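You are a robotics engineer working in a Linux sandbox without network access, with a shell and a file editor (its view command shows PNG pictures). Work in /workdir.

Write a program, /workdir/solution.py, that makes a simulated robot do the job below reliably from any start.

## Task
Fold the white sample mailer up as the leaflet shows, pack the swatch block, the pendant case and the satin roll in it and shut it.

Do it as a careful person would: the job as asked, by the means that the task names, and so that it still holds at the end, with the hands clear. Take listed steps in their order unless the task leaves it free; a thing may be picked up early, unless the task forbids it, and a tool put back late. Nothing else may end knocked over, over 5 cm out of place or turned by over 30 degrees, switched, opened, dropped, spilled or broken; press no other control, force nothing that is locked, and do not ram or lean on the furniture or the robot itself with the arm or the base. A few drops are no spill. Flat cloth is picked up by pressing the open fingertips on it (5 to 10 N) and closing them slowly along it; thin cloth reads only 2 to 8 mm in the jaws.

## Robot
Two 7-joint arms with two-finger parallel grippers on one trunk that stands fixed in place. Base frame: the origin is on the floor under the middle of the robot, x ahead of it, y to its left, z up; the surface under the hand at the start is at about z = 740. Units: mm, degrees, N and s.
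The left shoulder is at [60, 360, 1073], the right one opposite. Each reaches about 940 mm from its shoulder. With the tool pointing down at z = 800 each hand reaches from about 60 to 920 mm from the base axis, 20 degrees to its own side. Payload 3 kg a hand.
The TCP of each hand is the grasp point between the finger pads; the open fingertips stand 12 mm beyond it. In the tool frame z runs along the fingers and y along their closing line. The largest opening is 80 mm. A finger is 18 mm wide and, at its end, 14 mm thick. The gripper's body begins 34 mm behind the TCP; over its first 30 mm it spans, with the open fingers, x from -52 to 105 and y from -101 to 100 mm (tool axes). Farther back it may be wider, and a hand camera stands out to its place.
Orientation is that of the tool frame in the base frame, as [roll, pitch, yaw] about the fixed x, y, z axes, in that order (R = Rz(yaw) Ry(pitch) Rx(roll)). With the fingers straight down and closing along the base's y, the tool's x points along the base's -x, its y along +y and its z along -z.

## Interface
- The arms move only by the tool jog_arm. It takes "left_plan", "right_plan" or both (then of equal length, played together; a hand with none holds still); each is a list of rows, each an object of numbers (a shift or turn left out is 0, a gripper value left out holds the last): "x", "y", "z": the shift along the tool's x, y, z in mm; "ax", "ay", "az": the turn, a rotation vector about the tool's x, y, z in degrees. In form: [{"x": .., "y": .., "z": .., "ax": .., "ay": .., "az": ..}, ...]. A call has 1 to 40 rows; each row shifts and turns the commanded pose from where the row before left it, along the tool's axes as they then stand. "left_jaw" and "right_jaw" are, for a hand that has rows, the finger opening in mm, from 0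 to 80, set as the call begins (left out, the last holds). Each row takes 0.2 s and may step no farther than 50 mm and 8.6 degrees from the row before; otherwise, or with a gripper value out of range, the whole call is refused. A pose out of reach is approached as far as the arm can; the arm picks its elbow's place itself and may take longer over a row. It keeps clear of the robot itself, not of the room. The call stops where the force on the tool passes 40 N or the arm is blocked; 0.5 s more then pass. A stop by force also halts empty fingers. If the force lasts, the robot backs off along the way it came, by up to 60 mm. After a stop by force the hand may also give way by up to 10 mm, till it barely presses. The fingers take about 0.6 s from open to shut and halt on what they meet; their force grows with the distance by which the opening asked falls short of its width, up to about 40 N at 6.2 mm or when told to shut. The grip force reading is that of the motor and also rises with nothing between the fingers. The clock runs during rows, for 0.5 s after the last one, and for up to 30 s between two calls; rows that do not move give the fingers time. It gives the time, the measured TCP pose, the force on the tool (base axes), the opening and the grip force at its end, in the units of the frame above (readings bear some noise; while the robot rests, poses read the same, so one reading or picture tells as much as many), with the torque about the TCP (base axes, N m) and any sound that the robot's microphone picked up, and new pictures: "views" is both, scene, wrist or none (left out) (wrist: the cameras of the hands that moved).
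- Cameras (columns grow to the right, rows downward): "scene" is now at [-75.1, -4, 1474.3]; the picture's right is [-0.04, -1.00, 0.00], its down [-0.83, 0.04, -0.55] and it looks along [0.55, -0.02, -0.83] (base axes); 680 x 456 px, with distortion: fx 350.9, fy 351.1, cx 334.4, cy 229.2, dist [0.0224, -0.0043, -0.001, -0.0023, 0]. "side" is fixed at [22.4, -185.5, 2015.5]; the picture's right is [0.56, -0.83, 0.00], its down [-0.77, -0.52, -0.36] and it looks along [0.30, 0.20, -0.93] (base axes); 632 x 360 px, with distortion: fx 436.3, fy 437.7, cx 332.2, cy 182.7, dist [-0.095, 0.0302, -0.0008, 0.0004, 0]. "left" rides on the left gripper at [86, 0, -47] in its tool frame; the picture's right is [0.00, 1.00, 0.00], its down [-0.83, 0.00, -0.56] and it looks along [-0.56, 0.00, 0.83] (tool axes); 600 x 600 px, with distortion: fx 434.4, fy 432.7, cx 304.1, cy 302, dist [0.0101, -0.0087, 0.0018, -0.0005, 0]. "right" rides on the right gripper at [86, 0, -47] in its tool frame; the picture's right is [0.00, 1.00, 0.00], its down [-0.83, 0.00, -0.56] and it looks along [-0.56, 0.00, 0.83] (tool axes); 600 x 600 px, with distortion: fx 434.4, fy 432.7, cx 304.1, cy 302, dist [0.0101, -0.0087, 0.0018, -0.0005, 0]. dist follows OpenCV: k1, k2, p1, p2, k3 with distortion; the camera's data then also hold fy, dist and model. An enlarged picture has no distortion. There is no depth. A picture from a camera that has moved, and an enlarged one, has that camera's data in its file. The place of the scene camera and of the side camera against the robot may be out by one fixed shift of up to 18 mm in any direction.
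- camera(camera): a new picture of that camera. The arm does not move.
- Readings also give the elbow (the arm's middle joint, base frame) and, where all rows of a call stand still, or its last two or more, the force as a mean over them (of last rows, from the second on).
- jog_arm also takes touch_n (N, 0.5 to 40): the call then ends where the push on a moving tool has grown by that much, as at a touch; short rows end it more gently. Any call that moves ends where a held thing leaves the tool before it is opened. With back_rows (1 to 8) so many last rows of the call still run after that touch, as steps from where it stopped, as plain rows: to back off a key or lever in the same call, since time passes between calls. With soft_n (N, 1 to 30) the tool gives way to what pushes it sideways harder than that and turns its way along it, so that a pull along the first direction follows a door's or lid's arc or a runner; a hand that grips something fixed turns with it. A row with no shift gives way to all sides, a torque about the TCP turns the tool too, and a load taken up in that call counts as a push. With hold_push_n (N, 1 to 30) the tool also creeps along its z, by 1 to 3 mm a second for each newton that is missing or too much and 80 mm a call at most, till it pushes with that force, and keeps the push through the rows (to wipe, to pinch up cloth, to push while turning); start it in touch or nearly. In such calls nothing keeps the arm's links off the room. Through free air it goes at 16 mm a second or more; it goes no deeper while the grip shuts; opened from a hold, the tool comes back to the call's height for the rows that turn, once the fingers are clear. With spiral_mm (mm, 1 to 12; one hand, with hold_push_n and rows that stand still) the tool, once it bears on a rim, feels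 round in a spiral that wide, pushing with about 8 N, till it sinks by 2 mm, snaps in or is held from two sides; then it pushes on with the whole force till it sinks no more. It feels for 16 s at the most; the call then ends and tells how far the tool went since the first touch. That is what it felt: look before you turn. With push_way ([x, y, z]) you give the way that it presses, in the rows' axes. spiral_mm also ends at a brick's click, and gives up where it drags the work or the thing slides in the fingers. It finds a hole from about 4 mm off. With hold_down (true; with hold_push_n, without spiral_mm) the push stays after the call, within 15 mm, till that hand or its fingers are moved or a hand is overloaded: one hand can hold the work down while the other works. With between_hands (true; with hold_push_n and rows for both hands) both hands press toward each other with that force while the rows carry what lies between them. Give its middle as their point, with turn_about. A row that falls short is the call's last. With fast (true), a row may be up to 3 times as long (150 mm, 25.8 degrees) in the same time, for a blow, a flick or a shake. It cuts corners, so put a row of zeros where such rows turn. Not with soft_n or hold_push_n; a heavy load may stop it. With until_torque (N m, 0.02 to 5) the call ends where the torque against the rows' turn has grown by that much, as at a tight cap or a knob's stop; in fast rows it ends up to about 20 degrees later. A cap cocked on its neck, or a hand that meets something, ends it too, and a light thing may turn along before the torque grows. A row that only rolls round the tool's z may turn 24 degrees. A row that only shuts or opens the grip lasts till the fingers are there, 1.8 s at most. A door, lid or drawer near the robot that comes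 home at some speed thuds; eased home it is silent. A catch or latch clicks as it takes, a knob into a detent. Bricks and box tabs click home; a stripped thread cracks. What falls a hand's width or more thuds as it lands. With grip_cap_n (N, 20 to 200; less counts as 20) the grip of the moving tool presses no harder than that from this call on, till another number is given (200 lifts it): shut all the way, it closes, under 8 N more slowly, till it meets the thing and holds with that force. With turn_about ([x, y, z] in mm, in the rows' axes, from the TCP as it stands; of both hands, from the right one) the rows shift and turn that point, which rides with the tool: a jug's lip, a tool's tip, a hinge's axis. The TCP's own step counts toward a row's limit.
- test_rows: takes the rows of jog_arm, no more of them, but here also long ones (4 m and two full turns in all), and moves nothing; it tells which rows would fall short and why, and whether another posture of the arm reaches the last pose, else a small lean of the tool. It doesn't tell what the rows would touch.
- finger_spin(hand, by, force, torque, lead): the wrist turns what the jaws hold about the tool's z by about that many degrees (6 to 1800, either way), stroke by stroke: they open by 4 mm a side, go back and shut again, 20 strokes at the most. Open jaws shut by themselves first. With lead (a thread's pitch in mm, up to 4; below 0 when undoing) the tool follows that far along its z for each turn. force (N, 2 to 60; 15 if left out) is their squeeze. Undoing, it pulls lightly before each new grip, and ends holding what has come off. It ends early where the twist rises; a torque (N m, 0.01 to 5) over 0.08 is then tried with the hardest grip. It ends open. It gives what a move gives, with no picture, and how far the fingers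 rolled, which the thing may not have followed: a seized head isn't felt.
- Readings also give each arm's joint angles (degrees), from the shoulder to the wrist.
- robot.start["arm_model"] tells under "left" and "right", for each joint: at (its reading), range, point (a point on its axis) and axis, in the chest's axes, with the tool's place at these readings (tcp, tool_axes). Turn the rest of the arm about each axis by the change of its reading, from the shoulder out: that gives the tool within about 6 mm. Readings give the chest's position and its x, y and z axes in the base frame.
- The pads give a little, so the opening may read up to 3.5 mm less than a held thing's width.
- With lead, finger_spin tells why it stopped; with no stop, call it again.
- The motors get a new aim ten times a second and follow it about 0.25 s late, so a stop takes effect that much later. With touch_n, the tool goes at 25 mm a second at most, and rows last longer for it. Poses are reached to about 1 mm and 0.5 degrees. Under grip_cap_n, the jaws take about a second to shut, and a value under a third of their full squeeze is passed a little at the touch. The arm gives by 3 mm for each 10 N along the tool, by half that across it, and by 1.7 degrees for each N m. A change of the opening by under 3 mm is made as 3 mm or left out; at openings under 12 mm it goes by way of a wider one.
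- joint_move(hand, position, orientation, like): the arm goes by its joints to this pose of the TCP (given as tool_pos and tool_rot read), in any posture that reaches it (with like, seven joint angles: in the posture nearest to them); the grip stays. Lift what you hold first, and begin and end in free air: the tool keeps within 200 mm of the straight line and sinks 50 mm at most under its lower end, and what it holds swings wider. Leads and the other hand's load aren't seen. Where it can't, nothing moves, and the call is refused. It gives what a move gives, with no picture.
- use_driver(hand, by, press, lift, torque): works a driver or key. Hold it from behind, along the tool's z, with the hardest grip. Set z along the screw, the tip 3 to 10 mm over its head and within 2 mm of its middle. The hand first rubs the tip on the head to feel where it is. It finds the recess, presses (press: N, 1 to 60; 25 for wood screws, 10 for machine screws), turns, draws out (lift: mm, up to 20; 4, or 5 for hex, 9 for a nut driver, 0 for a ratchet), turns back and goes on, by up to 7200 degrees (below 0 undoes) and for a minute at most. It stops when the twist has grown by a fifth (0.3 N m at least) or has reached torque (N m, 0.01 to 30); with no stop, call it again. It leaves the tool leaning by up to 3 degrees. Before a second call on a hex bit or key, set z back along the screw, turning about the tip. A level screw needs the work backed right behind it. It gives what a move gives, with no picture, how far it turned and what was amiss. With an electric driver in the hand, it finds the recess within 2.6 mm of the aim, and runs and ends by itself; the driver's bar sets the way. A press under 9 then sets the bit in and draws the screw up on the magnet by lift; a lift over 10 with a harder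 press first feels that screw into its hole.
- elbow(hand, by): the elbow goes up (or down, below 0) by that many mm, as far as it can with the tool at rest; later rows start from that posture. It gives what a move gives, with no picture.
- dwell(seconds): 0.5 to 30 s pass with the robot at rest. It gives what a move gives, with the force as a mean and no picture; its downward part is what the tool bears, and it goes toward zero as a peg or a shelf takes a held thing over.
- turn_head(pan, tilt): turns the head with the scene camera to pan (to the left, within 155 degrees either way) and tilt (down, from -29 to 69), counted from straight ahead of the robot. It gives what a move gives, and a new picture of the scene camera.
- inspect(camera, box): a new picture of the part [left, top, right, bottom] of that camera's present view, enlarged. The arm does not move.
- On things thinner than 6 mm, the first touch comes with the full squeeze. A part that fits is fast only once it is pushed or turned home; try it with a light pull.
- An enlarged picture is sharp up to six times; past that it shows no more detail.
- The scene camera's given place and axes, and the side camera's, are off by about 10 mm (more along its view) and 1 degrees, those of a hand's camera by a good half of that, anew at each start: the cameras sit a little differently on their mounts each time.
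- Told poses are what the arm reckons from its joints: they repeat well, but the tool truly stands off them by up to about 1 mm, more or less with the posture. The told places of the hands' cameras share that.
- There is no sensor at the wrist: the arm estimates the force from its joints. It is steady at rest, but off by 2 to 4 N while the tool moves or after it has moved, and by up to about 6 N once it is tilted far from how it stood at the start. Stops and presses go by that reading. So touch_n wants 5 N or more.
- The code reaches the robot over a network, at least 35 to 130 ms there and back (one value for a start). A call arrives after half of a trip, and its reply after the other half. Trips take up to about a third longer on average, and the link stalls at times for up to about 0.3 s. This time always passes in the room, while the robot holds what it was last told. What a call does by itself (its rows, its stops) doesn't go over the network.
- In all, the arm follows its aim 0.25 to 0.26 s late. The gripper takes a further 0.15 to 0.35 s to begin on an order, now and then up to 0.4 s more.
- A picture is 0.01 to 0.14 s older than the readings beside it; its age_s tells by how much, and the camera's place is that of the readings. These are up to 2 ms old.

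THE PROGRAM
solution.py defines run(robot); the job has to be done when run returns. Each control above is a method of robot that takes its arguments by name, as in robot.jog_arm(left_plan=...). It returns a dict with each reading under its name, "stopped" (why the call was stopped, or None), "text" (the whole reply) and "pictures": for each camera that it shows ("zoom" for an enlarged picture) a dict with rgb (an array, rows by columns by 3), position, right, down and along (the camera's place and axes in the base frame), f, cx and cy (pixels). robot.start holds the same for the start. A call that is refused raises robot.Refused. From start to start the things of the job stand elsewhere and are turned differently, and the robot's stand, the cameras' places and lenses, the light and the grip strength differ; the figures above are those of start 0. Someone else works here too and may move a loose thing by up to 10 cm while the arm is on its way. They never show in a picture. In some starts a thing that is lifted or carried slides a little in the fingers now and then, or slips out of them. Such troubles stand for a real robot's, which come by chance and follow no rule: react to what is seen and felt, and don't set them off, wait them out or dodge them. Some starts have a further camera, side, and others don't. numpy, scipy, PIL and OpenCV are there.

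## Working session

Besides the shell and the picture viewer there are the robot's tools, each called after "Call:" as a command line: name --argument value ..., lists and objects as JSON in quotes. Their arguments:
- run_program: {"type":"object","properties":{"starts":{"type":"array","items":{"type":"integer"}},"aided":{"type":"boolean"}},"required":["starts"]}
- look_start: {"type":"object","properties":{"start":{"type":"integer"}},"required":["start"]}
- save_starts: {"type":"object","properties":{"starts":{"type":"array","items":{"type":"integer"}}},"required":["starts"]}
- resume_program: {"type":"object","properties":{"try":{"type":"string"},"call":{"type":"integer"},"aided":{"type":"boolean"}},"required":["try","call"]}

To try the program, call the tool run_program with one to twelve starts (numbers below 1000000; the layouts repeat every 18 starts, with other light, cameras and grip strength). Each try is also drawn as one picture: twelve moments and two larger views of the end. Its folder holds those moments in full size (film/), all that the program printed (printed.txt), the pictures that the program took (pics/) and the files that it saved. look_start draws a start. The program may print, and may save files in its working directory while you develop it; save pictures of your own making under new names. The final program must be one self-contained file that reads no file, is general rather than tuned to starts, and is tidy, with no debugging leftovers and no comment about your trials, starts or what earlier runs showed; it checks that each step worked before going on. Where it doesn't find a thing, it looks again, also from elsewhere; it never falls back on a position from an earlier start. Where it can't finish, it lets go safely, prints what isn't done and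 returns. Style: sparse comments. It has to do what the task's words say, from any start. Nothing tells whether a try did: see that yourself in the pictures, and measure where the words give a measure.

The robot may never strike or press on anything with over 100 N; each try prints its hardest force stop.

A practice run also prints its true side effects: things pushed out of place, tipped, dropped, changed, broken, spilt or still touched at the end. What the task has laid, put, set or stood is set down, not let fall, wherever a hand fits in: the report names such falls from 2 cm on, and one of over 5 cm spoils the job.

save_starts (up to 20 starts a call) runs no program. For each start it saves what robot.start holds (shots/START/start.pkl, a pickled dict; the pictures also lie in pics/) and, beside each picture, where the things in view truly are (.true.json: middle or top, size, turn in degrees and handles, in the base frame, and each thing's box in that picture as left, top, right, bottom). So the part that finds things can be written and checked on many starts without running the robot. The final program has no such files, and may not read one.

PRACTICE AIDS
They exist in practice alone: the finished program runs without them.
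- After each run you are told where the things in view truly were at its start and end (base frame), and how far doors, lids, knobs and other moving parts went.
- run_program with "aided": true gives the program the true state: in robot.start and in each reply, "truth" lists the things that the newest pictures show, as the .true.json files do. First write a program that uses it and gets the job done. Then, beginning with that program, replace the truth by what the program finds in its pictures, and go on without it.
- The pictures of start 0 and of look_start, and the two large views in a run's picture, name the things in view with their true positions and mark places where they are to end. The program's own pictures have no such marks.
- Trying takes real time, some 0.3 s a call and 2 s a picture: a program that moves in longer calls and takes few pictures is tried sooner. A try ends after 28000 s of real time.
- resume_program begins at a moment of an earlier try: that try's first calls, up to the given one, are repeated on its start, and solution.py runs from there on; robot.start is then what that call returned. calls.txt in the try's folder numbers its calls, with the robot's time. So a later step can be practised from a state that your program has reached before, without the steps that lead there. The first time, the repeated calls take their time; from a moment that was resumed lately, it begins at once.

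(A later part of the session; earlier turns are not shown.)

Call:
run_program --starts '[2,4,15]' --aided true

```text
start 2: the program ran to its end; ended at 554 s after 274 calls; force stops 1, the hardest at 40 N; side effects: none; picture: runs/102_start2/film.png
truly, at the start (base frame, mm): white sample mailer middle [439.0, 222.0, 741.0], turned -123.0 degrees; swatch block middle [436.0, -219.0, 758.0], turned -139.0 degrees; white sample mailer inside top [442.0, 220.0, 743.0], turned -123.0 degrees; pendant case middle [384.0, -152.0, 758.0], turned -146.0 degrees; satin roll middle [332.0, -85.0, 758.0], turned -142.0 degrees; mailing box lid middle [744.0, -187.0, 900.0], turned to 25.8 degrees (shut 0.0, open 125.0); white sample mailer left back ear middle [594.0, 285.0, 741.0], turned to 0.0 degrees (shut 90.0, open 0.0); white sample mailer left outer wall middle [511.0, 336.0, 741.0], turned to 0.0 degrees (shut 90.0, open 0.0); white sample mailer left wall top middle [528.0, 361.0, 741.0], turned to 0.0 degrees (shut 90.0, open 0.0); white sample mailer left inner wall middle [543.0, 386.0, 741.0], turned to 0.0 degrees (shut 90.0, open 0.0); white sample mailer back wall middle [521.0, 169.0, 741.0], turned to -0.0 degrees (shut 90.0, open 0.0); white sample mailer left lid wing middle [668.0, 214.0, 741.0], turned to 0.0 degrees (shut 90.0, open 0.0); mailing box middle [741.0, -187.0, 781.0], turned -83.0 degrees; white sample mailer left front ear middle [431.0, 390.0, 741.0], turned to -0.0 degrees (shut 90.0, open 0.0); white sample mailer lid middle [602.0, 117.0, 741.0], turned to 0.0 degrees (shut 90.0, open 0.0); white sample mailer front wall middle [356.0, 275.0, 741.0], turned to 0.0 degrees (shut 90.0, open 0.0)
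truly, at the end (base frame, mm): white sample mailer middle [459.0, 327.0, 741.0], turned -90.0 degrees; swatch block middle [436.0, -219.0, 758.0], turned -139.0 degrees; white sample mailer inside top [463.0, 327.0, 743.0], turned -90.0 degrees; pendant case middle [384.0, -152.0, 758.0], turned -146.0 degrees; satin roll middle [332.0, -85.0, 758.0], turned -142.0 degrees; white sample mailer left front ear middle [413.0, 434.0, 773.0], turned to 86.5 degrees (shut 90.0, open 0.0); white sample mailer left lid wing middle [600.0, 443.0, 845.0], turned to -0.1 degrees (shut 90.0, open 0.0); white sample mailer left inner wall middle [460.0, 522.0, 742.0], turned to -0.0 degrees (shut 90.0, open 0.0); white sample mailer left wall top middle [460.0, 492.0, 742.0], turned to -0.0 degrees (shut 90.0, open 0.0); white sample mailer left back ear middle [513.0, 433.0, 778.0], turned to 87.6 degrees (shut 90.0, open 0.0); white sample mailer left outer wall middle [459.0, 462.0, 742.0], turned to 0.1 degrees (shut 90.0, open 0.0); white sample mailer front wall middle [381.0, 328.0, 767.0], turned to 76.8 degrees (shut 90.0, open 0.0); white sample mailer tuck flap middle [658.0, 327.0, 914.0], turned to -1.0 degrees (shut 90.0, open 0.0); white sample mailer lid middle [598.0, 327.0, 843.0], turned to -14.9 degrees (shut 90.0, open 0.0); white sample mailer back wall middle [542.0, 327.0, 766.0], turned to 64.9 degrees (shut 90.0, open 0.0)
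truly, parts that move: mailing box lid turns from 0 (shut) to 125 (open) degrees: 25.8 at the start, 25.8 to 25.8 on the way, 25.8 at the end; white sample mailer left back ear turns from 90 (shut) to 0 (open) degrees: 0 at the start, -0.8 to 170.8 on the way, 87.6 at the end; white sample mailer left outer wall turns from 90 (shut) to 0 (open) degrees: 0 at the start, 0 to 0.2 on the way, 0.1 at the end; white sample mailer left wall top turns from 90 (shut) to 0 (open) degrees: 0 at the start, 0 to 0 on the way, -0 at the end; white sample mailer left inner wall turns from 90 (shut) to 0 (open) degrees: 0 at the start, 0 to 0 on the way, -0 at the end; white sample mailer back wall turns from 90 (shut) to 0 (open) degrees: -0 at the start, -0 to 134.1 on the way, 64.9 at the end; white sample mailer left lid wing turns from 90 (shut) to 0 (open) degrees: 0 at the start, -0.1 to 0.1 on the way, -0.1 at the end; white sample mailer left front ear turns from 90 (shut) to 0 (open) degrees: -0 at the start, -0.9 to 168.3 on the way, 86.5 at the end
Backing out: stopped in row 3 (left hand): the force on the tool passed its limit at 40 N (the readings are from after the stop); the commanded pose is now the measured one
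Backing out: the right side is not rolled over its ears
Backing out: the right side is not rolled over its ears
Backing out: the right side is not rolled over its ears
Stopped: it did not work in several tries. Not done: fold the ears in and lock the right side; lock the left side; pack the samples; fold the wings of the lid; shut the lid.

start 4: the program ran to its end; ended at 154 s after 99 calls; force stops 0; side effects: none; picture: runs/102_start4/film.png
truly, at the start (base frame, mm): white sample mailer middle [510.0, 163.0, 741.0], turned -108.0 degrees; swatch block middle [496.0, -192.0, 758.0], turned 135.0 degrees; white sample mailer inside top [514.0, 162.0, 743.0], turned -108.0 degrees; pendant case middle [559.0, -135.0, 758.0], turned 128.0 degrees; satin roll middle [622.0, -78.0, 758.0], turned 132.0 degrees; sample board middle [559.0, -135.0, 744.0], turned 132.0 degrees; white sample mailer left outer wall middle [551.0, 292.0, 741.0], turned to 0.0 degrees (shut 90.0, open 0.0); white sample mailer left wall top middle [560.0, 321.0, 741.0], turned to 0.0 degrees (shut 90.0, open 0.0); white sample mailer left inner wall middle [569.0, 349.0, 741.0], turned to 0.0 degrees (shut 90.0, open 0.0); white sample mailer left front ear middle [459.0, 323.0, 741.0], turned to -0.0 degrees (shut 90.0, open 0.0); white sample mailer left back ear middle [644.0, 265.0, 741.0], turned to 0.0 degrees (shut 90.0, open 0.0); white sample mailer right lid wing middle [663.0, -7.0, 741.0], turned to 0.0 degrees (shut 90.0, open 0.0); white sample mailer front wall middle [417.0, 193.0, 741.0], turned to 0.0 degrees (shut 90.0, open 0.0); white sample mailer right back ear middle [561.0, 4.0, 741.0], turned to 0.0 degrees (shut 90.0, open 0.0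); white sample mailer back wall middle [604.0, 134.0, 741.0], turned to -0.0 degrees (shut 90.0, open 0.0); mailing box lid middle [945.0, -183.0, 900.0], turned to 25.8 degrees (shut 0.0, open 125.0)
truly, at the end (base frame, mm): white sample mailer middle [510.0, 164.0, 741.0], turned -108.0 degrees; swatch block middle [496.0, -192.0, 758.0], turned 135.0 degrees; white sample mailer inside top [513.0, 162.0, 743.0], turned -108.0 degrees; pendant case middle [559.0, -135.0, 758.0], turned 128.0 degrees; satin roll middle [622.0, -78.0, 758.0], turned 132.0 degrees; white sample mailer left front ear middle [459.0, 323.0, 742.0], turned to 0.0 degrees (shut 90.0, open 0.0)
truly, parts that move: white sample mailer left outer wall turns from 90 (shut) to 0 (open) degrees: 0 at the start, 0 to 0 on the way, 0 at the end; white sample mailer left wall top turns from 90 (shut) to 0 (open) degrees: 0 at the start, 0 to 0 on the way, -0 at the end; white sample mailer left inner wall turns from 90 (shut) to 0 (open) degrees: 0 at the start, 0 to 0 on the way, -0 at the end; white sample mailer left front ear turns from 90 (shut) to 0 (open) degrees: -0 at the start, -0 to -0 on the way, 0 at the end; white sample mailer left back ear turns from 90 (shut) to 0 (open) degrees: 0 at the start, 0 to 0 on the way, 0 at the end; white sample mailer right lid wing turns from 90 (shut) to 0 (open) degrees: 0 at the start, 0 to 0 on the way, 0 at the end; white sample mailer front wall turns from 90 (shut) to 0 (open) degrees: 0 at the start, 0 to 0 on the way, 0 at the end; white sample mailer right back ear turns from 90 (shut) to 0 (open) degrees: 0 at the start, 0 to 0 on the way, 0 at the end
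Backing out: nothing is under the fingertip
While parking: a place is out of reach
While parking: a place is out of reach
Backing out: nothing is under the fingertip
While parking: a place is out of reach
While parking: a place is out of reach
Backing out: nothing is under the fingertip
While parking: a place is out of reach
While parking: a place is out of reach
Stopped: it did not work in several tries. Not done: fold the front wall up; fold the back wall up; fold the ears in and lock the right side; lock the left side; pack the samples; fold the wings of the lid; shut the lid.

start 15: the program ran to its end; ended at 797 s after 435 calls; force stops 0; side effects: none; picture: runs/102_start15/film.png
truly, at the start (base frame, mm): white sample mailer middle [325.0, 29.0, 741.0], turned -87.0 degrees; swatch block middle [280.0, -282.0, 758.0], turned 98.0 degrees; white sample mailer inside top [329.0, 29.0, 743.0], turned -87.0 degrees; pendant case middle [364.0, -275.0, 758.0], turned 91.0 degrees; satin roll middle [449.0, -268.0, 758.0], turned 95.0 degrees; white sample mailer lid middle [519.0, 39.0, 741.0], turned to 0.0 degrees (shut 90.0, open 0.0); white sample mailer tuck flap middle [612.0, 44.0, 741.0], turned to 0.0 degrees (shut 90.0, open 0.0); white sample mailer right lid wing middle [529.0, -77.0, 741.0], turned to 0.0 degrees (shut 90.0, open 0.0); white sample mailer back wall middle [423.0, 34.0, 741.0], turned to -0.0 degrees (shut 90.0, open 0.0); white sample mailer left lid wing middle [516.0, 156.0, 741.0], turned to 0.0 degrees (shut 90.0, open 0.0); sample board middle [364.0, -275.0, 744.0], turned 95.0 degrees; leaflet middle [788.0, 179.0, 873.0], turned -88.0 degrees; white sample mailer right back ear middle [429.0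, -103.0, 741.0], turned to 0.0 degrees (shut 90.0, open 0.0); white sample mailer left back ear middle [414.0, 171.0, 741.0], turned to 0.0 degrees (shut 90.0, open 0.0); white sample mailer right inner wall middle [336.0, -165.0, 741.0], turned to 0.0 degrees (shut 90.0, open 0.0); white sample mailer right outer wall middle [332.0, -106.0, 741.0], turned to 0.0 degrees (shut 90.0, open 0.0)
truly, at the end (base frame, mm): white sample mailer middle [429.0, 208.0, 741.0], turned -92.0 degrees; swatch block middle [431.0, 252.0, 752.0], turned 179.0 degrees; pendant case middle [398.0, 169.0, 752.0], turned 86.0 degrees; satin roll middle [458.0, 164.0, 752.0], turned 149.0 degrees; white sample mailer left wall top middle [433.0, 313.0, 794.0], turned to 92.4 degrees (shut 90.0, open 0.0); orange t-shirt middle [520.0, 818.0, 776.0], its own corners (two of the hem, then the upper outer ends) [[525.0, 739.0, 745.0], [517.0, 811.0, 745.0], [619.0, 868.0, 745.0], [444.0, 763.0, 745.0]], the middle of its top edge [543.0, 902.0, 749.0], 20% lying open; white sample mailer left front ear middle [393.0, 314.0, 767.0], turned to 89.6 degrees (shut 90.0, open 0.0); white sample mailer left outer wall middle [433.0, 316.0, 768.0], turned to 89.5 degrees (shut 90.0, open 0.0); white sample mailer left lid wing middle [430.0, 304.0, 775.0], turned to 93.3 degrees (shut 90.0, open 0.0); white sample mailer left inner wall middle [433.0, 309.0, 768.0], turned to 86.8 degrees (shut 90.0, open 0.0); garment tub middle [530.0, 815.0, 782.0], turned 0.0 degrees; white sample mailer left back ear middle [472.0, 311.0, 766.0], turned to 89.6 degrees (shut 90.0, open 0.0)
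truly, parts that move: white sample mailer lid turns from 90 (shut) to 0 (open) degrees: 0 at the start, -35.5 to 89.1 on the way, 89.1 at the end; white sample mailer tuck flap turns from 90 (shut) to 0 (open) degrees: 0 at the start, -2.1 to 104.2 on the way, 90.4 at the end; white sample mailer right lid wing turns from 90 (shut) to 0 (open) degrees: 0 at the start, -0.1 to 172 on the way, 94 at the end; white sample mailer back wall turns from 90 (shut) to 0 (open) degrees: -0 at the start, -0 to 132.9 on the way, 90.8 at the end; white sample mailer left lid wing turns from 90 (shut) to 0 (open) degrees: 0 at the start, 0 to 172 on the way, 93.3 at the end; white sample mailer right back ear turns from 90 (shut) to 0 (open) degrees: 0 at the start, -1.1 to 170.3 on the way, 89.6 at the end; white sample mailer left back ear turns from 90 (shut) to 0 (open) degrees: 0 at the start, -1.1 to 168.9 on the way, 89.6 at the end; white sample mailer right inner wall turns from 90 (shut) to 0 (open) degrees: 0 at the start, 0 to 110.8 on the way, 89.2 at the end
Backing out: the satin roll is not between the fingers
The mailer is folded, packed and shut.
```

```bash
cd /workdir; W=150 fin/lg 3 'PRINT|STOP|REFUSED|SHORT|HEARD|seat|> fold_[fb]|> shut'
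```

```text
== runs/102_start15 435 796.7 s joint_move
29 > fold_front left right
70 > fold_back left right
199 > seat_side right 2
203 HEARD click, click
204   < seat_side None ('r', [101.1, 2.1, 9.9], 15.3)
254 > seat_side left 4
260 STOP stopped in row 2 (left hand): the held thing left the tool; the commanded pose is now the 
264 HEARD click, click
266   < seat_side None ('l', [-105.2, 9.4, 9.5], 14.7)
336 PRINT Backing out: the satin roll is not between the fingers
394 > shut
411 > shut_lid left
421 STOP stopped in row 3 (left hand): the held thing left the tool; the commanded pose is now the 
435 PRINT The mailer is folded, packed and shut.
== runs/102_start2 274 553.8 s joint_move
31 > fold_front left right
73 > fold_back left right
80 STOP stopped in row 3 (left hand): the force on the tool passed its limit at 40 N (the readings
80 PRINT Backing out: stopped in row 3 (left hand): the force on the tool passed its limit at 40 N (the readings are from after the stop); the command
98 > fold_back left right
227 > seat_side right 2
229 PRINT Backing out: the right side is not rolled over its ears
247 > seat_side right 2
249 PRINT Backing out: the right side is not rolled over its ears
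263 > seat_side right 2
265 PRINT Backing out: the right side is not rolled over its ears
274 PRINT Stopped: it did not work in several tries. Not done: fold the ears in and lock the right side; lock the left side; pack the samples; fold th
== runs/102_start4 99 153.5 s joint_move
32 > fold_front left right
36 PRINT Backing out: nothing is under the fingertip
39 SHORT ['right hand out of reach, approached as far as the arm can: row 4 (row 4: the arm would meet the other arm; short by 33.0 mm and 0.0 degrees
39 PRINT While parking: a place is out of reach
40 SHORT ['right hand out of reach, approached as far as the arm can: row 1 (row 1: the arm would meet the other arm; short by 40.0 mm and 0.0 degrees
40 PRINT While parking: a place is out of reach
58 > fold_front left right
62 PRINT Backing out: nothing is under the fingertip
65 SHORT ['right hand out of reach, approached as far as the arm can: row 4 (row 4: the arm would meet the other arm; short by 31.0 mm and 0.0 degrees
65 PRINT While parking: a place is out of reach
66 SHORT ['right hand out of reach, approached as far as the arm can: row 1 (row 1: the arm would meet the other arm; short by 39.0 mm and 0.0 degrees
66 PRINT While parking: a place is out of reach
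84 > fold_front left right
88 PRINT Backing out: nothing is under the fingertip
91 SHORT ['right hand out of reach, approached as far as the arm can: row 4 (row 4: the arm would meet the other arm; short by 29.0 mm and 0.0 degrees
91 PRINT While parking: a place is out of reach
92 SHORT ['right hand out of reach, approached as far as the arm can: row 1 (row 1: the arm would meet the other arm; short by 38.0 mm and 0.0 degrees
92 PRINT While parking: a place is out of reach
99 PRINT Stopped: it did not work in several tries. Not done: fold the front wall up; fold the back wall up; fold the ears in and lock the right side;
```

```bash
cd /workdir; ls; ls fin; wc -l fin/*.py; cat fin/mk
```

```text
__pycache__
dev
fin
pics
runs
shots
solution.py
start0
a_geom.py
b_arm.py
c_see.py
d_item.py
e_rig.py
ed.py
f_fold.py
g_pack.py
h_job.py
lg
mk
t1.py
t10.py
t11.py
t12.py
t13.py
t14.py
t2.py
t3.py
t4.py
t5.py
t6.py
t7.py
t8.py
t9.py
tv.py
x1.py
x_common.py
z_dev.py
   261 fin/a_geom.py
    88 fin/b_arm.py
   259 fin/c_see.py
   121 fin/d_item.py
   210 fin/e_rig.py
     4 fin/ed.py
   431 fin/f_fold.py
    73 fin/g_pack.py
   412 fin/h_job.py
     7 fin/t1.py
    11 fin/t10.py
    10 fin/t11.py
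    10 fin/t12.py
    12 fin/t13.py
    17 fin/t14.py
    19 fin/t2.py
    24 fin/t3.py
    30 fin/t4.py
    18 fin/t5.py
    20 fin/t6.py
    12 fin/t7.py
    44 fin/t8.py
    23 fin/t9.py
    43 fin/tv.py
    22 fin/x1.py
    17 fin/x_common.py
    81 fin/z_dev.py
  2279 total
#!/usr/bin/env python3
# mk final | mk [last=STEP] [run=DIR at=NAME[:k] first=STEP] [extra=file]
import sys,json,glob,pickle,py_compile
F='/workdir/fin/'; src=''.join(open(f).read() for f in sorted(glob.glob(F+'[a-h]_*.py')))
if sys.argv[1:]!=['final']:
    a=dict(x.split('=') for x in sys.argv[1:]); state=None; call=0; model=None
    if 'run' in a:
        name,_,k=a['at'].partition(':'); d=glob.glob('/workdir/runs/'+a['run']+'*')[0]
        L=[l.split(' ',2) for l in open(d+'/states.txt') if l.split(' ',2)[1]==name][int(k or 0)]
        call=int(L[0]); state=json.loads(L[2]); a.setdefault('first',name if 'extra' not in a else None); print('resume',d.split('/')[-1],call)
        model=pickle.load(open('/workdir/shots/0/start.pkl','rb'))['arm_model']; model=json.loads(json.dumps(model,default=lambda x:x.tolist()))
    src+=open(F+'z_dev.py').read()+f"\nSTATE={state!r}\nCALL={call}\nMODEL={model!r}\nFIRST={a.get('first')!r}\nLAST={a.get('last')!r}\n"
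    if 'extra' in a: src+=open(F+a['extra']).read()
open('/workdir/solution.py','w').write(src); py_compile.compile('/workdir/solution.py',doraise=True)
```

```bash
cd /workdir; cat fin/a_geom.py fin/e_rig.py
```

```text
"""Folds the white sample mailer, packs the three samples in it and shuts it.

Lengths are in mm and angles in degrees. Most points are given in the mailer's frame:
u toward its right side, v toward its lid, w up from the table.
"""
import math
import re

import cv2
import numpy as np
from scipy.spatial.transform import Rotation

TABLE = 740.0
SAFE = TABLE + 300
U, V, W = np.eye(3)
TIP = (0, 0, 12)
CAMERA = (86, 0, -47)
STRETCHED_ELBOW = 56
HANDS = ('left', 'right')
SIDE = {'left': -1, 'right': 1}


class Trouble(Exception):
    """A step did not go as planned."""


class OutOfReach(Trouble):
    pass


# ---------------------------------------------------------------- geometry

def vec(*values):
    return np.array(values, float)


def unit(v):
    v = np.asarray(v, float)
    return v / np.linalg.norm(v, axis=-1, keepdims=True)


def dot(a, b):
    return (a * b).sum(-1)


def cos(angle):
    return np.cos(np.radians(angle))


def sin(angle):
    return np.sin(np.radians(angle))


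def wrap(angle, period=360):
    return (angle + period / 2) % period - period / 2


def turn(axis, angle):
    x, y, z = unit(axis)
    K = np.array([[0, -z, y], [z, 0, -x], [-y, x, 0]])
    a = math.radians(angle)
    return np.eye(3) + math.sin(a) * K + (1 - math.cos(a)) * K @ K


def axes(z, x):
    z = unit(z)
    x = unit(x - z * (x @ z))
    return np.column_stack([x, np.cross(z, x), z])


def down(heading, lean_u=0, lean_v=0):
    """Fingers down with the camera toward the heading; the hand leans toward +u and +v."""
    R = axes(-W, vec(cos(heading), sin(heading), 0))
    lean = math.hypot(lean_u, lean_v)
    return turn((-lean_v, lean_u, 0), lean) @ R if lean > 1e-6 else R


def leaning(heading, lean):
    """Fingers down, the hand leaning toward its camera."""
    return down(heading, lean * cos(heading), lean * sin(heading))


def mirrored(side, heading, lean_out=0, lean_v=0):
    """Like down for the right side of the mailer, and its mirror image for the left."""
    return down(heading if side > 0 else 180 - heading, side * lean_out, lean_v)


def raised(pose, by):
    return pose[0] + by * W, pose[1]


class Frame:
    """A level frame on the table."""

    def __init__(self, centre, yaw):
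        self.centre = vec(centre[0], centre[1], TABLE)
        self.yaw = yaw
        self.R = turn(W, yaw)

    def point(self, p):
        return self.centre + np.asarray(p, float) @ self.R.T

    def local(self, p):
        return (np.asarray(p, float) - self.centre) @ self.R

    def pose(self, p, R, tool_point=TIP):
        """The hand's pose that brings the tool point to p, with orientation R in this frame."""
        R = self.R @ R
        return self.point(p) - R @ np.asarray(tool_point, float), R

    def poser(self, R, tool_point=TIP):
        return lambda u, v, w: self.pose((u, v, w), R, tool_point)

    def bearing(self, p):
        u, v, _ = self.local(p)
        return math.degrees(math.atan2(v, u))


# ---------------------------------------------------------------- the mailer's shape

def rectangle(u0, u1, v0, v1):
    return [(u0, v0), (u1, v0), (u1, v1), (u0, v1)]


def die_cut():
    """Name -> (parent, point on the crease, crease axis, outline) in the flat blank."""
    ear = [(104.7, 73.6), (167, 73.7), (171.3, 78), (171.3, 106), (146, 118.5), (104.7, 122)]
    wing = [(97.3, 257), (140.5, 241.5), (140.5, 185.5), (133, 168), (125, 153), (118, 141), (111, 133),
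            (103, 128), (97.3, 127)]
    tuck = [(92, 263.5), (92, 290), (89.5, 300), (82, 307.5), (72, 310)]
    tuck += [(-u, v) for u, v in tuck[::-1]]
    panels = {
        'base': (None, (0, 0), U, rectangle(-108, 108, -71.5, 71.5)),
        'front': ('base', (0, -71.5), -U, rectangle(-104.7, 104.7, -123.5, -71.5)),
        'back': ('base', (0, 71.5), U, rectangle(-104.7, 104.7, 71.5, 124.3)),
        'lid': ('back', (0, 124.3), U, rectangle(-97.3, 97.3, 124.3, 263.5)),
        'tuck': ('lid', (0, 263.5), U, tuck),
    }
    for side, s in SIDE.items():
        for name, parent, u, outline in (
                ('front ear', 'front', 104.7, np.multiply(ear, (1, -1))),
                ('back ear', 'back', 104.7, ear),
                ('wing', 'lid', 97.3, wing),
                ('outer', 'base', 108, rectangle(108, 161, -72.7, 72.7)),
                ('roof', side + ' outer', 161, rectangle(161, 168, -69, 69)),
                ('inner', side + ' roof', 168, [(168, -68.6), (218, -65.6), (218, 65.6), (168, 68.6)])):
            panels[side + ' ' + name] = (parent, (s * u, 0), -s * V, np.multiply(outline, (s, 1)))
    return panels


PANELS = die_cut()
NAMES = list(PANELS)
EARS = {side: [side + ' back ear', side + ' front ear'] for side in HANDS}
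WALLS = {side: [f'{side} {part}' for part in ('outer', 'roof', 'inner')] for side in HANDS}
WINGS = ['left wing', 'right wing']


def flat_map():
    """Which panel lies at each half millimetre of the flat blank."""
    image = np.full((1000, 1000), 255, np.uint8)
    for i, name in enumerate(NAMES):
        corners = (np.array(PANELS[name][3], float) + (250, 150)) * 2 * 8
        cv2.fillPoly(image, [corners.round().astype(np.int32)], i, shift=3)
    return image


FLAT_MAP = flat_map()


def panel_at(uv):
    cells = np.clip(np.nan_to_num((uv + (250, 150)) * 2 + .5), 0, 999).astype(int)
    return FLAT_MAP[cells[..., 1], cells[..., 0]]


def along_outline(outline, spacing, margin):
    """Points along a polygon, with their outward normals."""
    corners = np.array(outline, float)
    following = np.roll(corners, -1, 0)
    sense = np.sign((corners[:, 0] * following[:, 1] - corners[:, 1] * following[:, 0]).sum())
    points, normals = [], []
    for a, b in zip(corners, following):
        length, d = np.linalg.norm(b - a), unit(b - a)
        if length > 2 * margin:
            for t in np.linspace(margin, length - margin, int(length / spacing) + 2):
                points.append(a + t * d)
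                normals.append(sense * vec(d[1], -d[0]))
    return np.array(points), np.array(normals)


def edge_samples():
    """Points on the panels' edges: place, outward normal, panel, and whether cut or a slot's rim."""
    rows = []
    for i, name in enumerate(NAMES):
        joined = [j for j, other in enumerate(NAMES) if other == PANELS[name][0] or PANELS[other][0] == name]
        for (u, v), normal in zip(*along_outline(PANELS[name][3], 6, 3)):
            notch = name == 'front' and abs(u) < 14 and v < -120
            tab = abs(u) > 217 and 20 < abs(v) < 56
            if not notch and not tab:
                rows.append((u, v, *normal, i, panel_at(vec(u, v) + 2 * normal) not in joined, False))
    for s in (-1, 1):
        for v in (-48, -41, -34, -27, 27, 34, 41, 48):
            rows += [(s * 98.7, v, s, 0, 0, True, True), (s * 103.3, v, -s, 0, 0, True, True)]
    rows = np.array(rows, float)
    flat = np.zeros((len(rows), 1))
    return (np.hstack([rows[:, :2], flat + 1.5]), np.hstack([rows[:, 2:4], flat]),
            rows[:, 4].astype(int), rows[:, 5] > 0, rows[:, 6] > 0)


EDGE_POINT, EDGE_NORMAL, EDGE_PANEL, EDGE_CUT, EDGE_SLOT = edge_samples()


class Mailer(Frame):
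    """The mailer's place on the table and the angle of each crease."""

    def __init__(self, centre, yaw, folds=None):
        super().__init__(centre, yaw)
        self.folds = dict.fromkeys(NAMES, 0.0) | (folds or {})

    def moved(self, centre, yaw):
        return Mailer(centre, yaw, self.folds)

    def folded(self, folds):
        return Mailer(self.centre, self.yaw, self.folds | folds)

    def panels(self):
        """Rotation and shift that carry each panel from the flat blank into the base frame."""
        places = {None: (self.R, self.centre)}
        for name, (parent, crease, axis, _) in PANELS.items():
            R, t = places[parent]
            fold, crease = turn(axis, self.folds[name]), vec(*crease, 1.5)
            places[name] = R @ fold, R @ (crease - fold @ crease) + t
        return np.array([places[n][0] for n in NAMES]), np.array([places[n][1] for n in NAMES])

    def place(self, panel, points):
        R, t = self.panels()
        return np.einsum('nij,nj->ni', R[panel], points) + t[panel]

    def first_hit(self, eye, points, own):
        """How far along the way from the eye to each point a panel other than its own is met."""
        rays, nearest = points - eye, np.full(len(points), np.inf)
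        for i, (R, t) in enumerate(zip(*self.panels())):
            start, way = (eye - t) @ R, rays @ R
            part = (1.5 - start[2]) / np.where(np.abs(way[:, 2]) < 1e-9, 1e-9, way[:, 2])
            hit = (panel_at(start[:2] + part[:, None] * way[:, :2]) == i) & (own != i) & (part > 0)
            nearest = np.where(hit, np.minimum(nearest, part), nearest)
        return nearest


def carried_by(name):
    """Indices of a panel and of all that hang on it."""
    found = [name]
    for other in NAMES:
        if PANELS[other][0] in found:
            found.append(other)
    return [NAMES.index(n) for n in found]


def panels_without(creases):
    return sorted(set(range(len(NAMES))).difference(*map(carried_by, creases)))


# ---------------------------------------------------------------- moving

def rotation_between(a, b):
    return Rotation.from_matrix(a[1].T @ b[1]).as_rotvec(degrees=True)


def row_between(a, b):
    values = np.r_[(b[0] - a[0]) @ a[1], rotation_between(a, b)].round(4)
    return dict(zip(('x', 'y', 'z', 'ax', 'ay', 'az'), values.tolist()))


def between(a, b, share):
    return (a[0] + share * (b[0] - a[0]),
            a[1] @ Rotation.from_rotvec(share * rotation_between(a, b), degrees=True).as_matrix())


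def subdivide(paths, step, twist):
    """Cuts equally long lists of poses into short rows that keep in time with each other."""
    tracks = [[] for _ in paths]
    for legs in zip(*[zip(path, path[1:]) for path in paths]):
        size = max(max(math.dist(a[0], b[0]) / step, np.linalg.norm(rotation_between(a, b)) / twist) for a, b in legs)
        count = max(1, math.ceil(size - 1e-6))
        for track, (a, b) in zip(tracks, legs):
            track += [between(a, b, k / count) for k in range(1, count + 1)]
    return tracks


class Hand:
    """One arm. A pose is the position and the orientation matrix of its TCP."""

    def __init__(self, rig, name):
        self.rig, self.name, self.side = rig, name, SIDE[name]
        self.arm = Arm(name, rig.now['arm_model'][name], rig.now['chest position'], rig.now['chest axes'])
        self.home = vec(380, -580 * self.side, SAFE + 60), down(180)
        self.aim = self.pose

    @property
    def pose(self):
        return (vec(*self.rig.now[self.name + '_tool_pos']),
                Rotation.from_euler('xyz', self.rig.now[self.name + '_tool_rot'], degrees=True).as_matrix())

    @property
    def gap(self):
        return self.rig.now[self.name + '_finger_gap']

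    def tip(self, frame, tool_point=TIP):
        p, R = self.pose
        return frame.local(p + R @ tool_point)

    def reaches(self, *poses):
        return self.arm.posture(poses)[0] > 4

    def go(self, *poses, **options):
        return self.rig.move({self: poses}, **options)

    def slide(self, shift, rows, **options):
        p, R = self.aim
        return self.go(*[(p + shift * k / rows, R) for k in range(1, rows + 1)], **options)

    def stay(self, rows, **options):
        return self.go(*[self.aim] * rows, **options)

    def jaws(self, gap, cap=200):
        """Sets the opening and waits till the fingers rest."""
        self.stay(4, jaw=gap, grip_cap_n=cap)
        before = gap
        for _ in range(4):
            if abs(self.gap - before) < .7:
                break
            before = self.gap
            self.stay(1)
        return self.gap

    def feel(self, pose):
        """Lowers the hand onto a hard surface near the pose; tells how much higher that lies."""
        self.go(raised(pose, 7))
        for depth in (3, 6, 9):
            self.go(raised(pose, -depth), step=3)
            height = self.pose[0][2] - pose[0][2]
            if height + depth > 1.6:
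                return height
        raise Trouble('nothing is under the fingertip')

    def keep_pressing(self, force, way, rows=7):
        self.stay(rows, hold_push_n=force, hold_down=True, push_way=(unit(way) @ self.aim[1]).tolist())

    def pin(self, pose, force, drag=np.zeros(3)):
        """Pins the card to the table, and keeps pressing while the other hand works."""
        self.go(raised(pose, 10))
        self.go(raised(pose, 2), step=4)
        self.keep_pressing(force, drag - W - .33 * unit((pose[0] - self.arm.shoulder) * (1, 1, 0)))

    def lift(self, by, step=15):
        """Rises off something that it may have been pressing on, and takes its bearings anew."""
        self.aim = self.pose
        self.go(raised(self.aim, by), step=step, slack=40)
        self.aim = self.pose

    def travel(self, pose, then=()):
        """Goes to the pose from above, in a posture that also suits the poses to come."""
        if self.aim[0][2] < SAFE - 5:
            self.go(raised(self.aim, SAFE - self.aim[0][2]), step=45, slack=60)
        high = raised(pose, max(0, SAFE - pose[0][2]))
        roomy = vec(450, -250 * self.side, high[0][2]), high[1]
        for share in (0, .25, .5, .75):
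            via = between(high, roomy, share)
            if self.swing_to(via, self.arm.posture([via, pose, *then])[1]):
                if math.dist(self.aim[0], pose[0]) > 1:
                    self.go(high, pose, step=45)
                return
        raise OutOfReach(f'the {self.name} arm finds no way')

    def swing_to(self, pose, posture):
        angles = Rotation.from_matrix(pose[1]).as_euler('xyz', degrees=True)
        try:
            stop = self.rig.call('joint_move', hand=self.name, position=pose[0].tolist(),
                                 orientation=angles.tolist(), like=np.degrees(posture).tolist())['stopped']
        except Trouble:
            return False
        self.aim = pose if not stop and math.dist(self.pose[0], pose[0]) < 4 else self.pose
        if stop:
            raise Trouble(stop)
        return True

    def park(self):
        if math.dist(self.aim[0], self.home[0]) > 10:
            self.travel(self.home)

    def view_from(self, frame, target, bearing=None, tilt=15, distance=430, swing=0):
        """A picture of the target from about that bearing, or from nearer to the arm's own side."""
        own = frame.bearing(self.arm.shoulder)
        wanted = own if bearing is None else bearing
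        for share, flatter, scale in ((0, 0, 1), (0, 10, 1), (.3, 10, .95), (.5, 15, .9), (.5, -10, 1), (1, 20, .85)):
            heading, slope = wanted + share * wrap(own - wanted), tilt + flatter
            level = vec(cos(heading), sin(heading), 0)
            S = turn(level, swing * (1 - share))
            eye = target + scale * distance * S @ (sin(slope) * level + cos(slope) * W)
            pose = frame.pose(eye, S @ leaning(heading, slope - 27), CAMERA)
            if self.reaches(pose, raised(pose, max(0, SAFE - pose[0][2]))):
                try:
                    self.travel(pose)
                    return self.rig.view(self.name)
                except OutOfReach:
                    pass
        raise OutOfReach(f'the {self.name} camera cannot be brought to look')


class Rig:
    """The robot, its newest readings, and the corrections found for its cameras."""

    def __init__(self, robot):
        self.robot, self.now, self.clicks = robot, robot.start, 0
        self.left, self.right = self.hands = [Hand(self, name) for name in HANDS]
        self.corrections = {}

    def call(self, name, **arguments):
        try:
            reply = getattr(self.robot, name)(**arguments)
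        except self.robot.Refused as refusal:
            raise Trouble(f'{name} was refused: {refusal}') from None
        if 'left_tool_pos' in reply:
            self.now = reply
        self.clicks += str(reply.get('heard')).count('click')
        return reply

    def move(self, paths, step=30, twist=7, jaw=None, carrying=False, jolts=False, slack=15, **options):
        """Takes hands together along their lists of poses. True if a touch ended the move."""
        tracks = subdivide([[hand.aim, *path] for hand, path in paths.items()], step, twist)
        pressing, done = 'hold_push_n' in options, 0
        while done < len(tracks[0]):
            for hand, track in zip(paths, tracks):
                poses = [hand.aim] + track[done:done + 40]
                options[hand.name + '_plan'] = [row_between(a, b) for a, b in zip(poses, poses[1:])]
                if jaw is not None:
                    options[hand.name + '_jaw'] = float(jaw)
            stop = self.call('jog_arm', **options)['stopped']
            short = 0
            for hand, track in zip(paths, tracks):
                goal = track[done:done + 40][-1]
                miss = math.dist(hand.pose[0], goal[0])
                hand.aim, short = hand.pose if stop or pressing or miss > 8 else goal, max(short, miss)
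            if not stop:
                if short > slack and not pressing:
                    raise OutOfReach('a place is out of reach')
                done += 40
            elif 'as much as was asked' in stop or jolts and 'passed its limit' in stop:
                return True
            elif 'held thing left' in stop and not carrying:
                done += int(re.search(r'row (\d+)', stop)[1]) - 1
            else:
                raise Trouble(stop)
        return False

    def park(self):
        for hand in self.hands:
            hand.park()

    def view(self, camera):
        """A new picture, with the robot's own parts masked."""
        picture = self.call('camera', camera=camera)['pictures'][camera]
        view = View(picture, self.corrections.get(camera, np.zeros(6)))
        for hand in self.hands:
            (p, R), boxes = hand.pose, hand_boxes(hand.gap)
            for box in boxes[:4] if hand.name == camera else boxes:
                view.hide_hull(p + box @ R.T)
            if hand.name != camera:
                view.hide_spheres(*hand.arm.spheres(np.radians(self.now[hand.name + '_joint angles'])))
        return view
```

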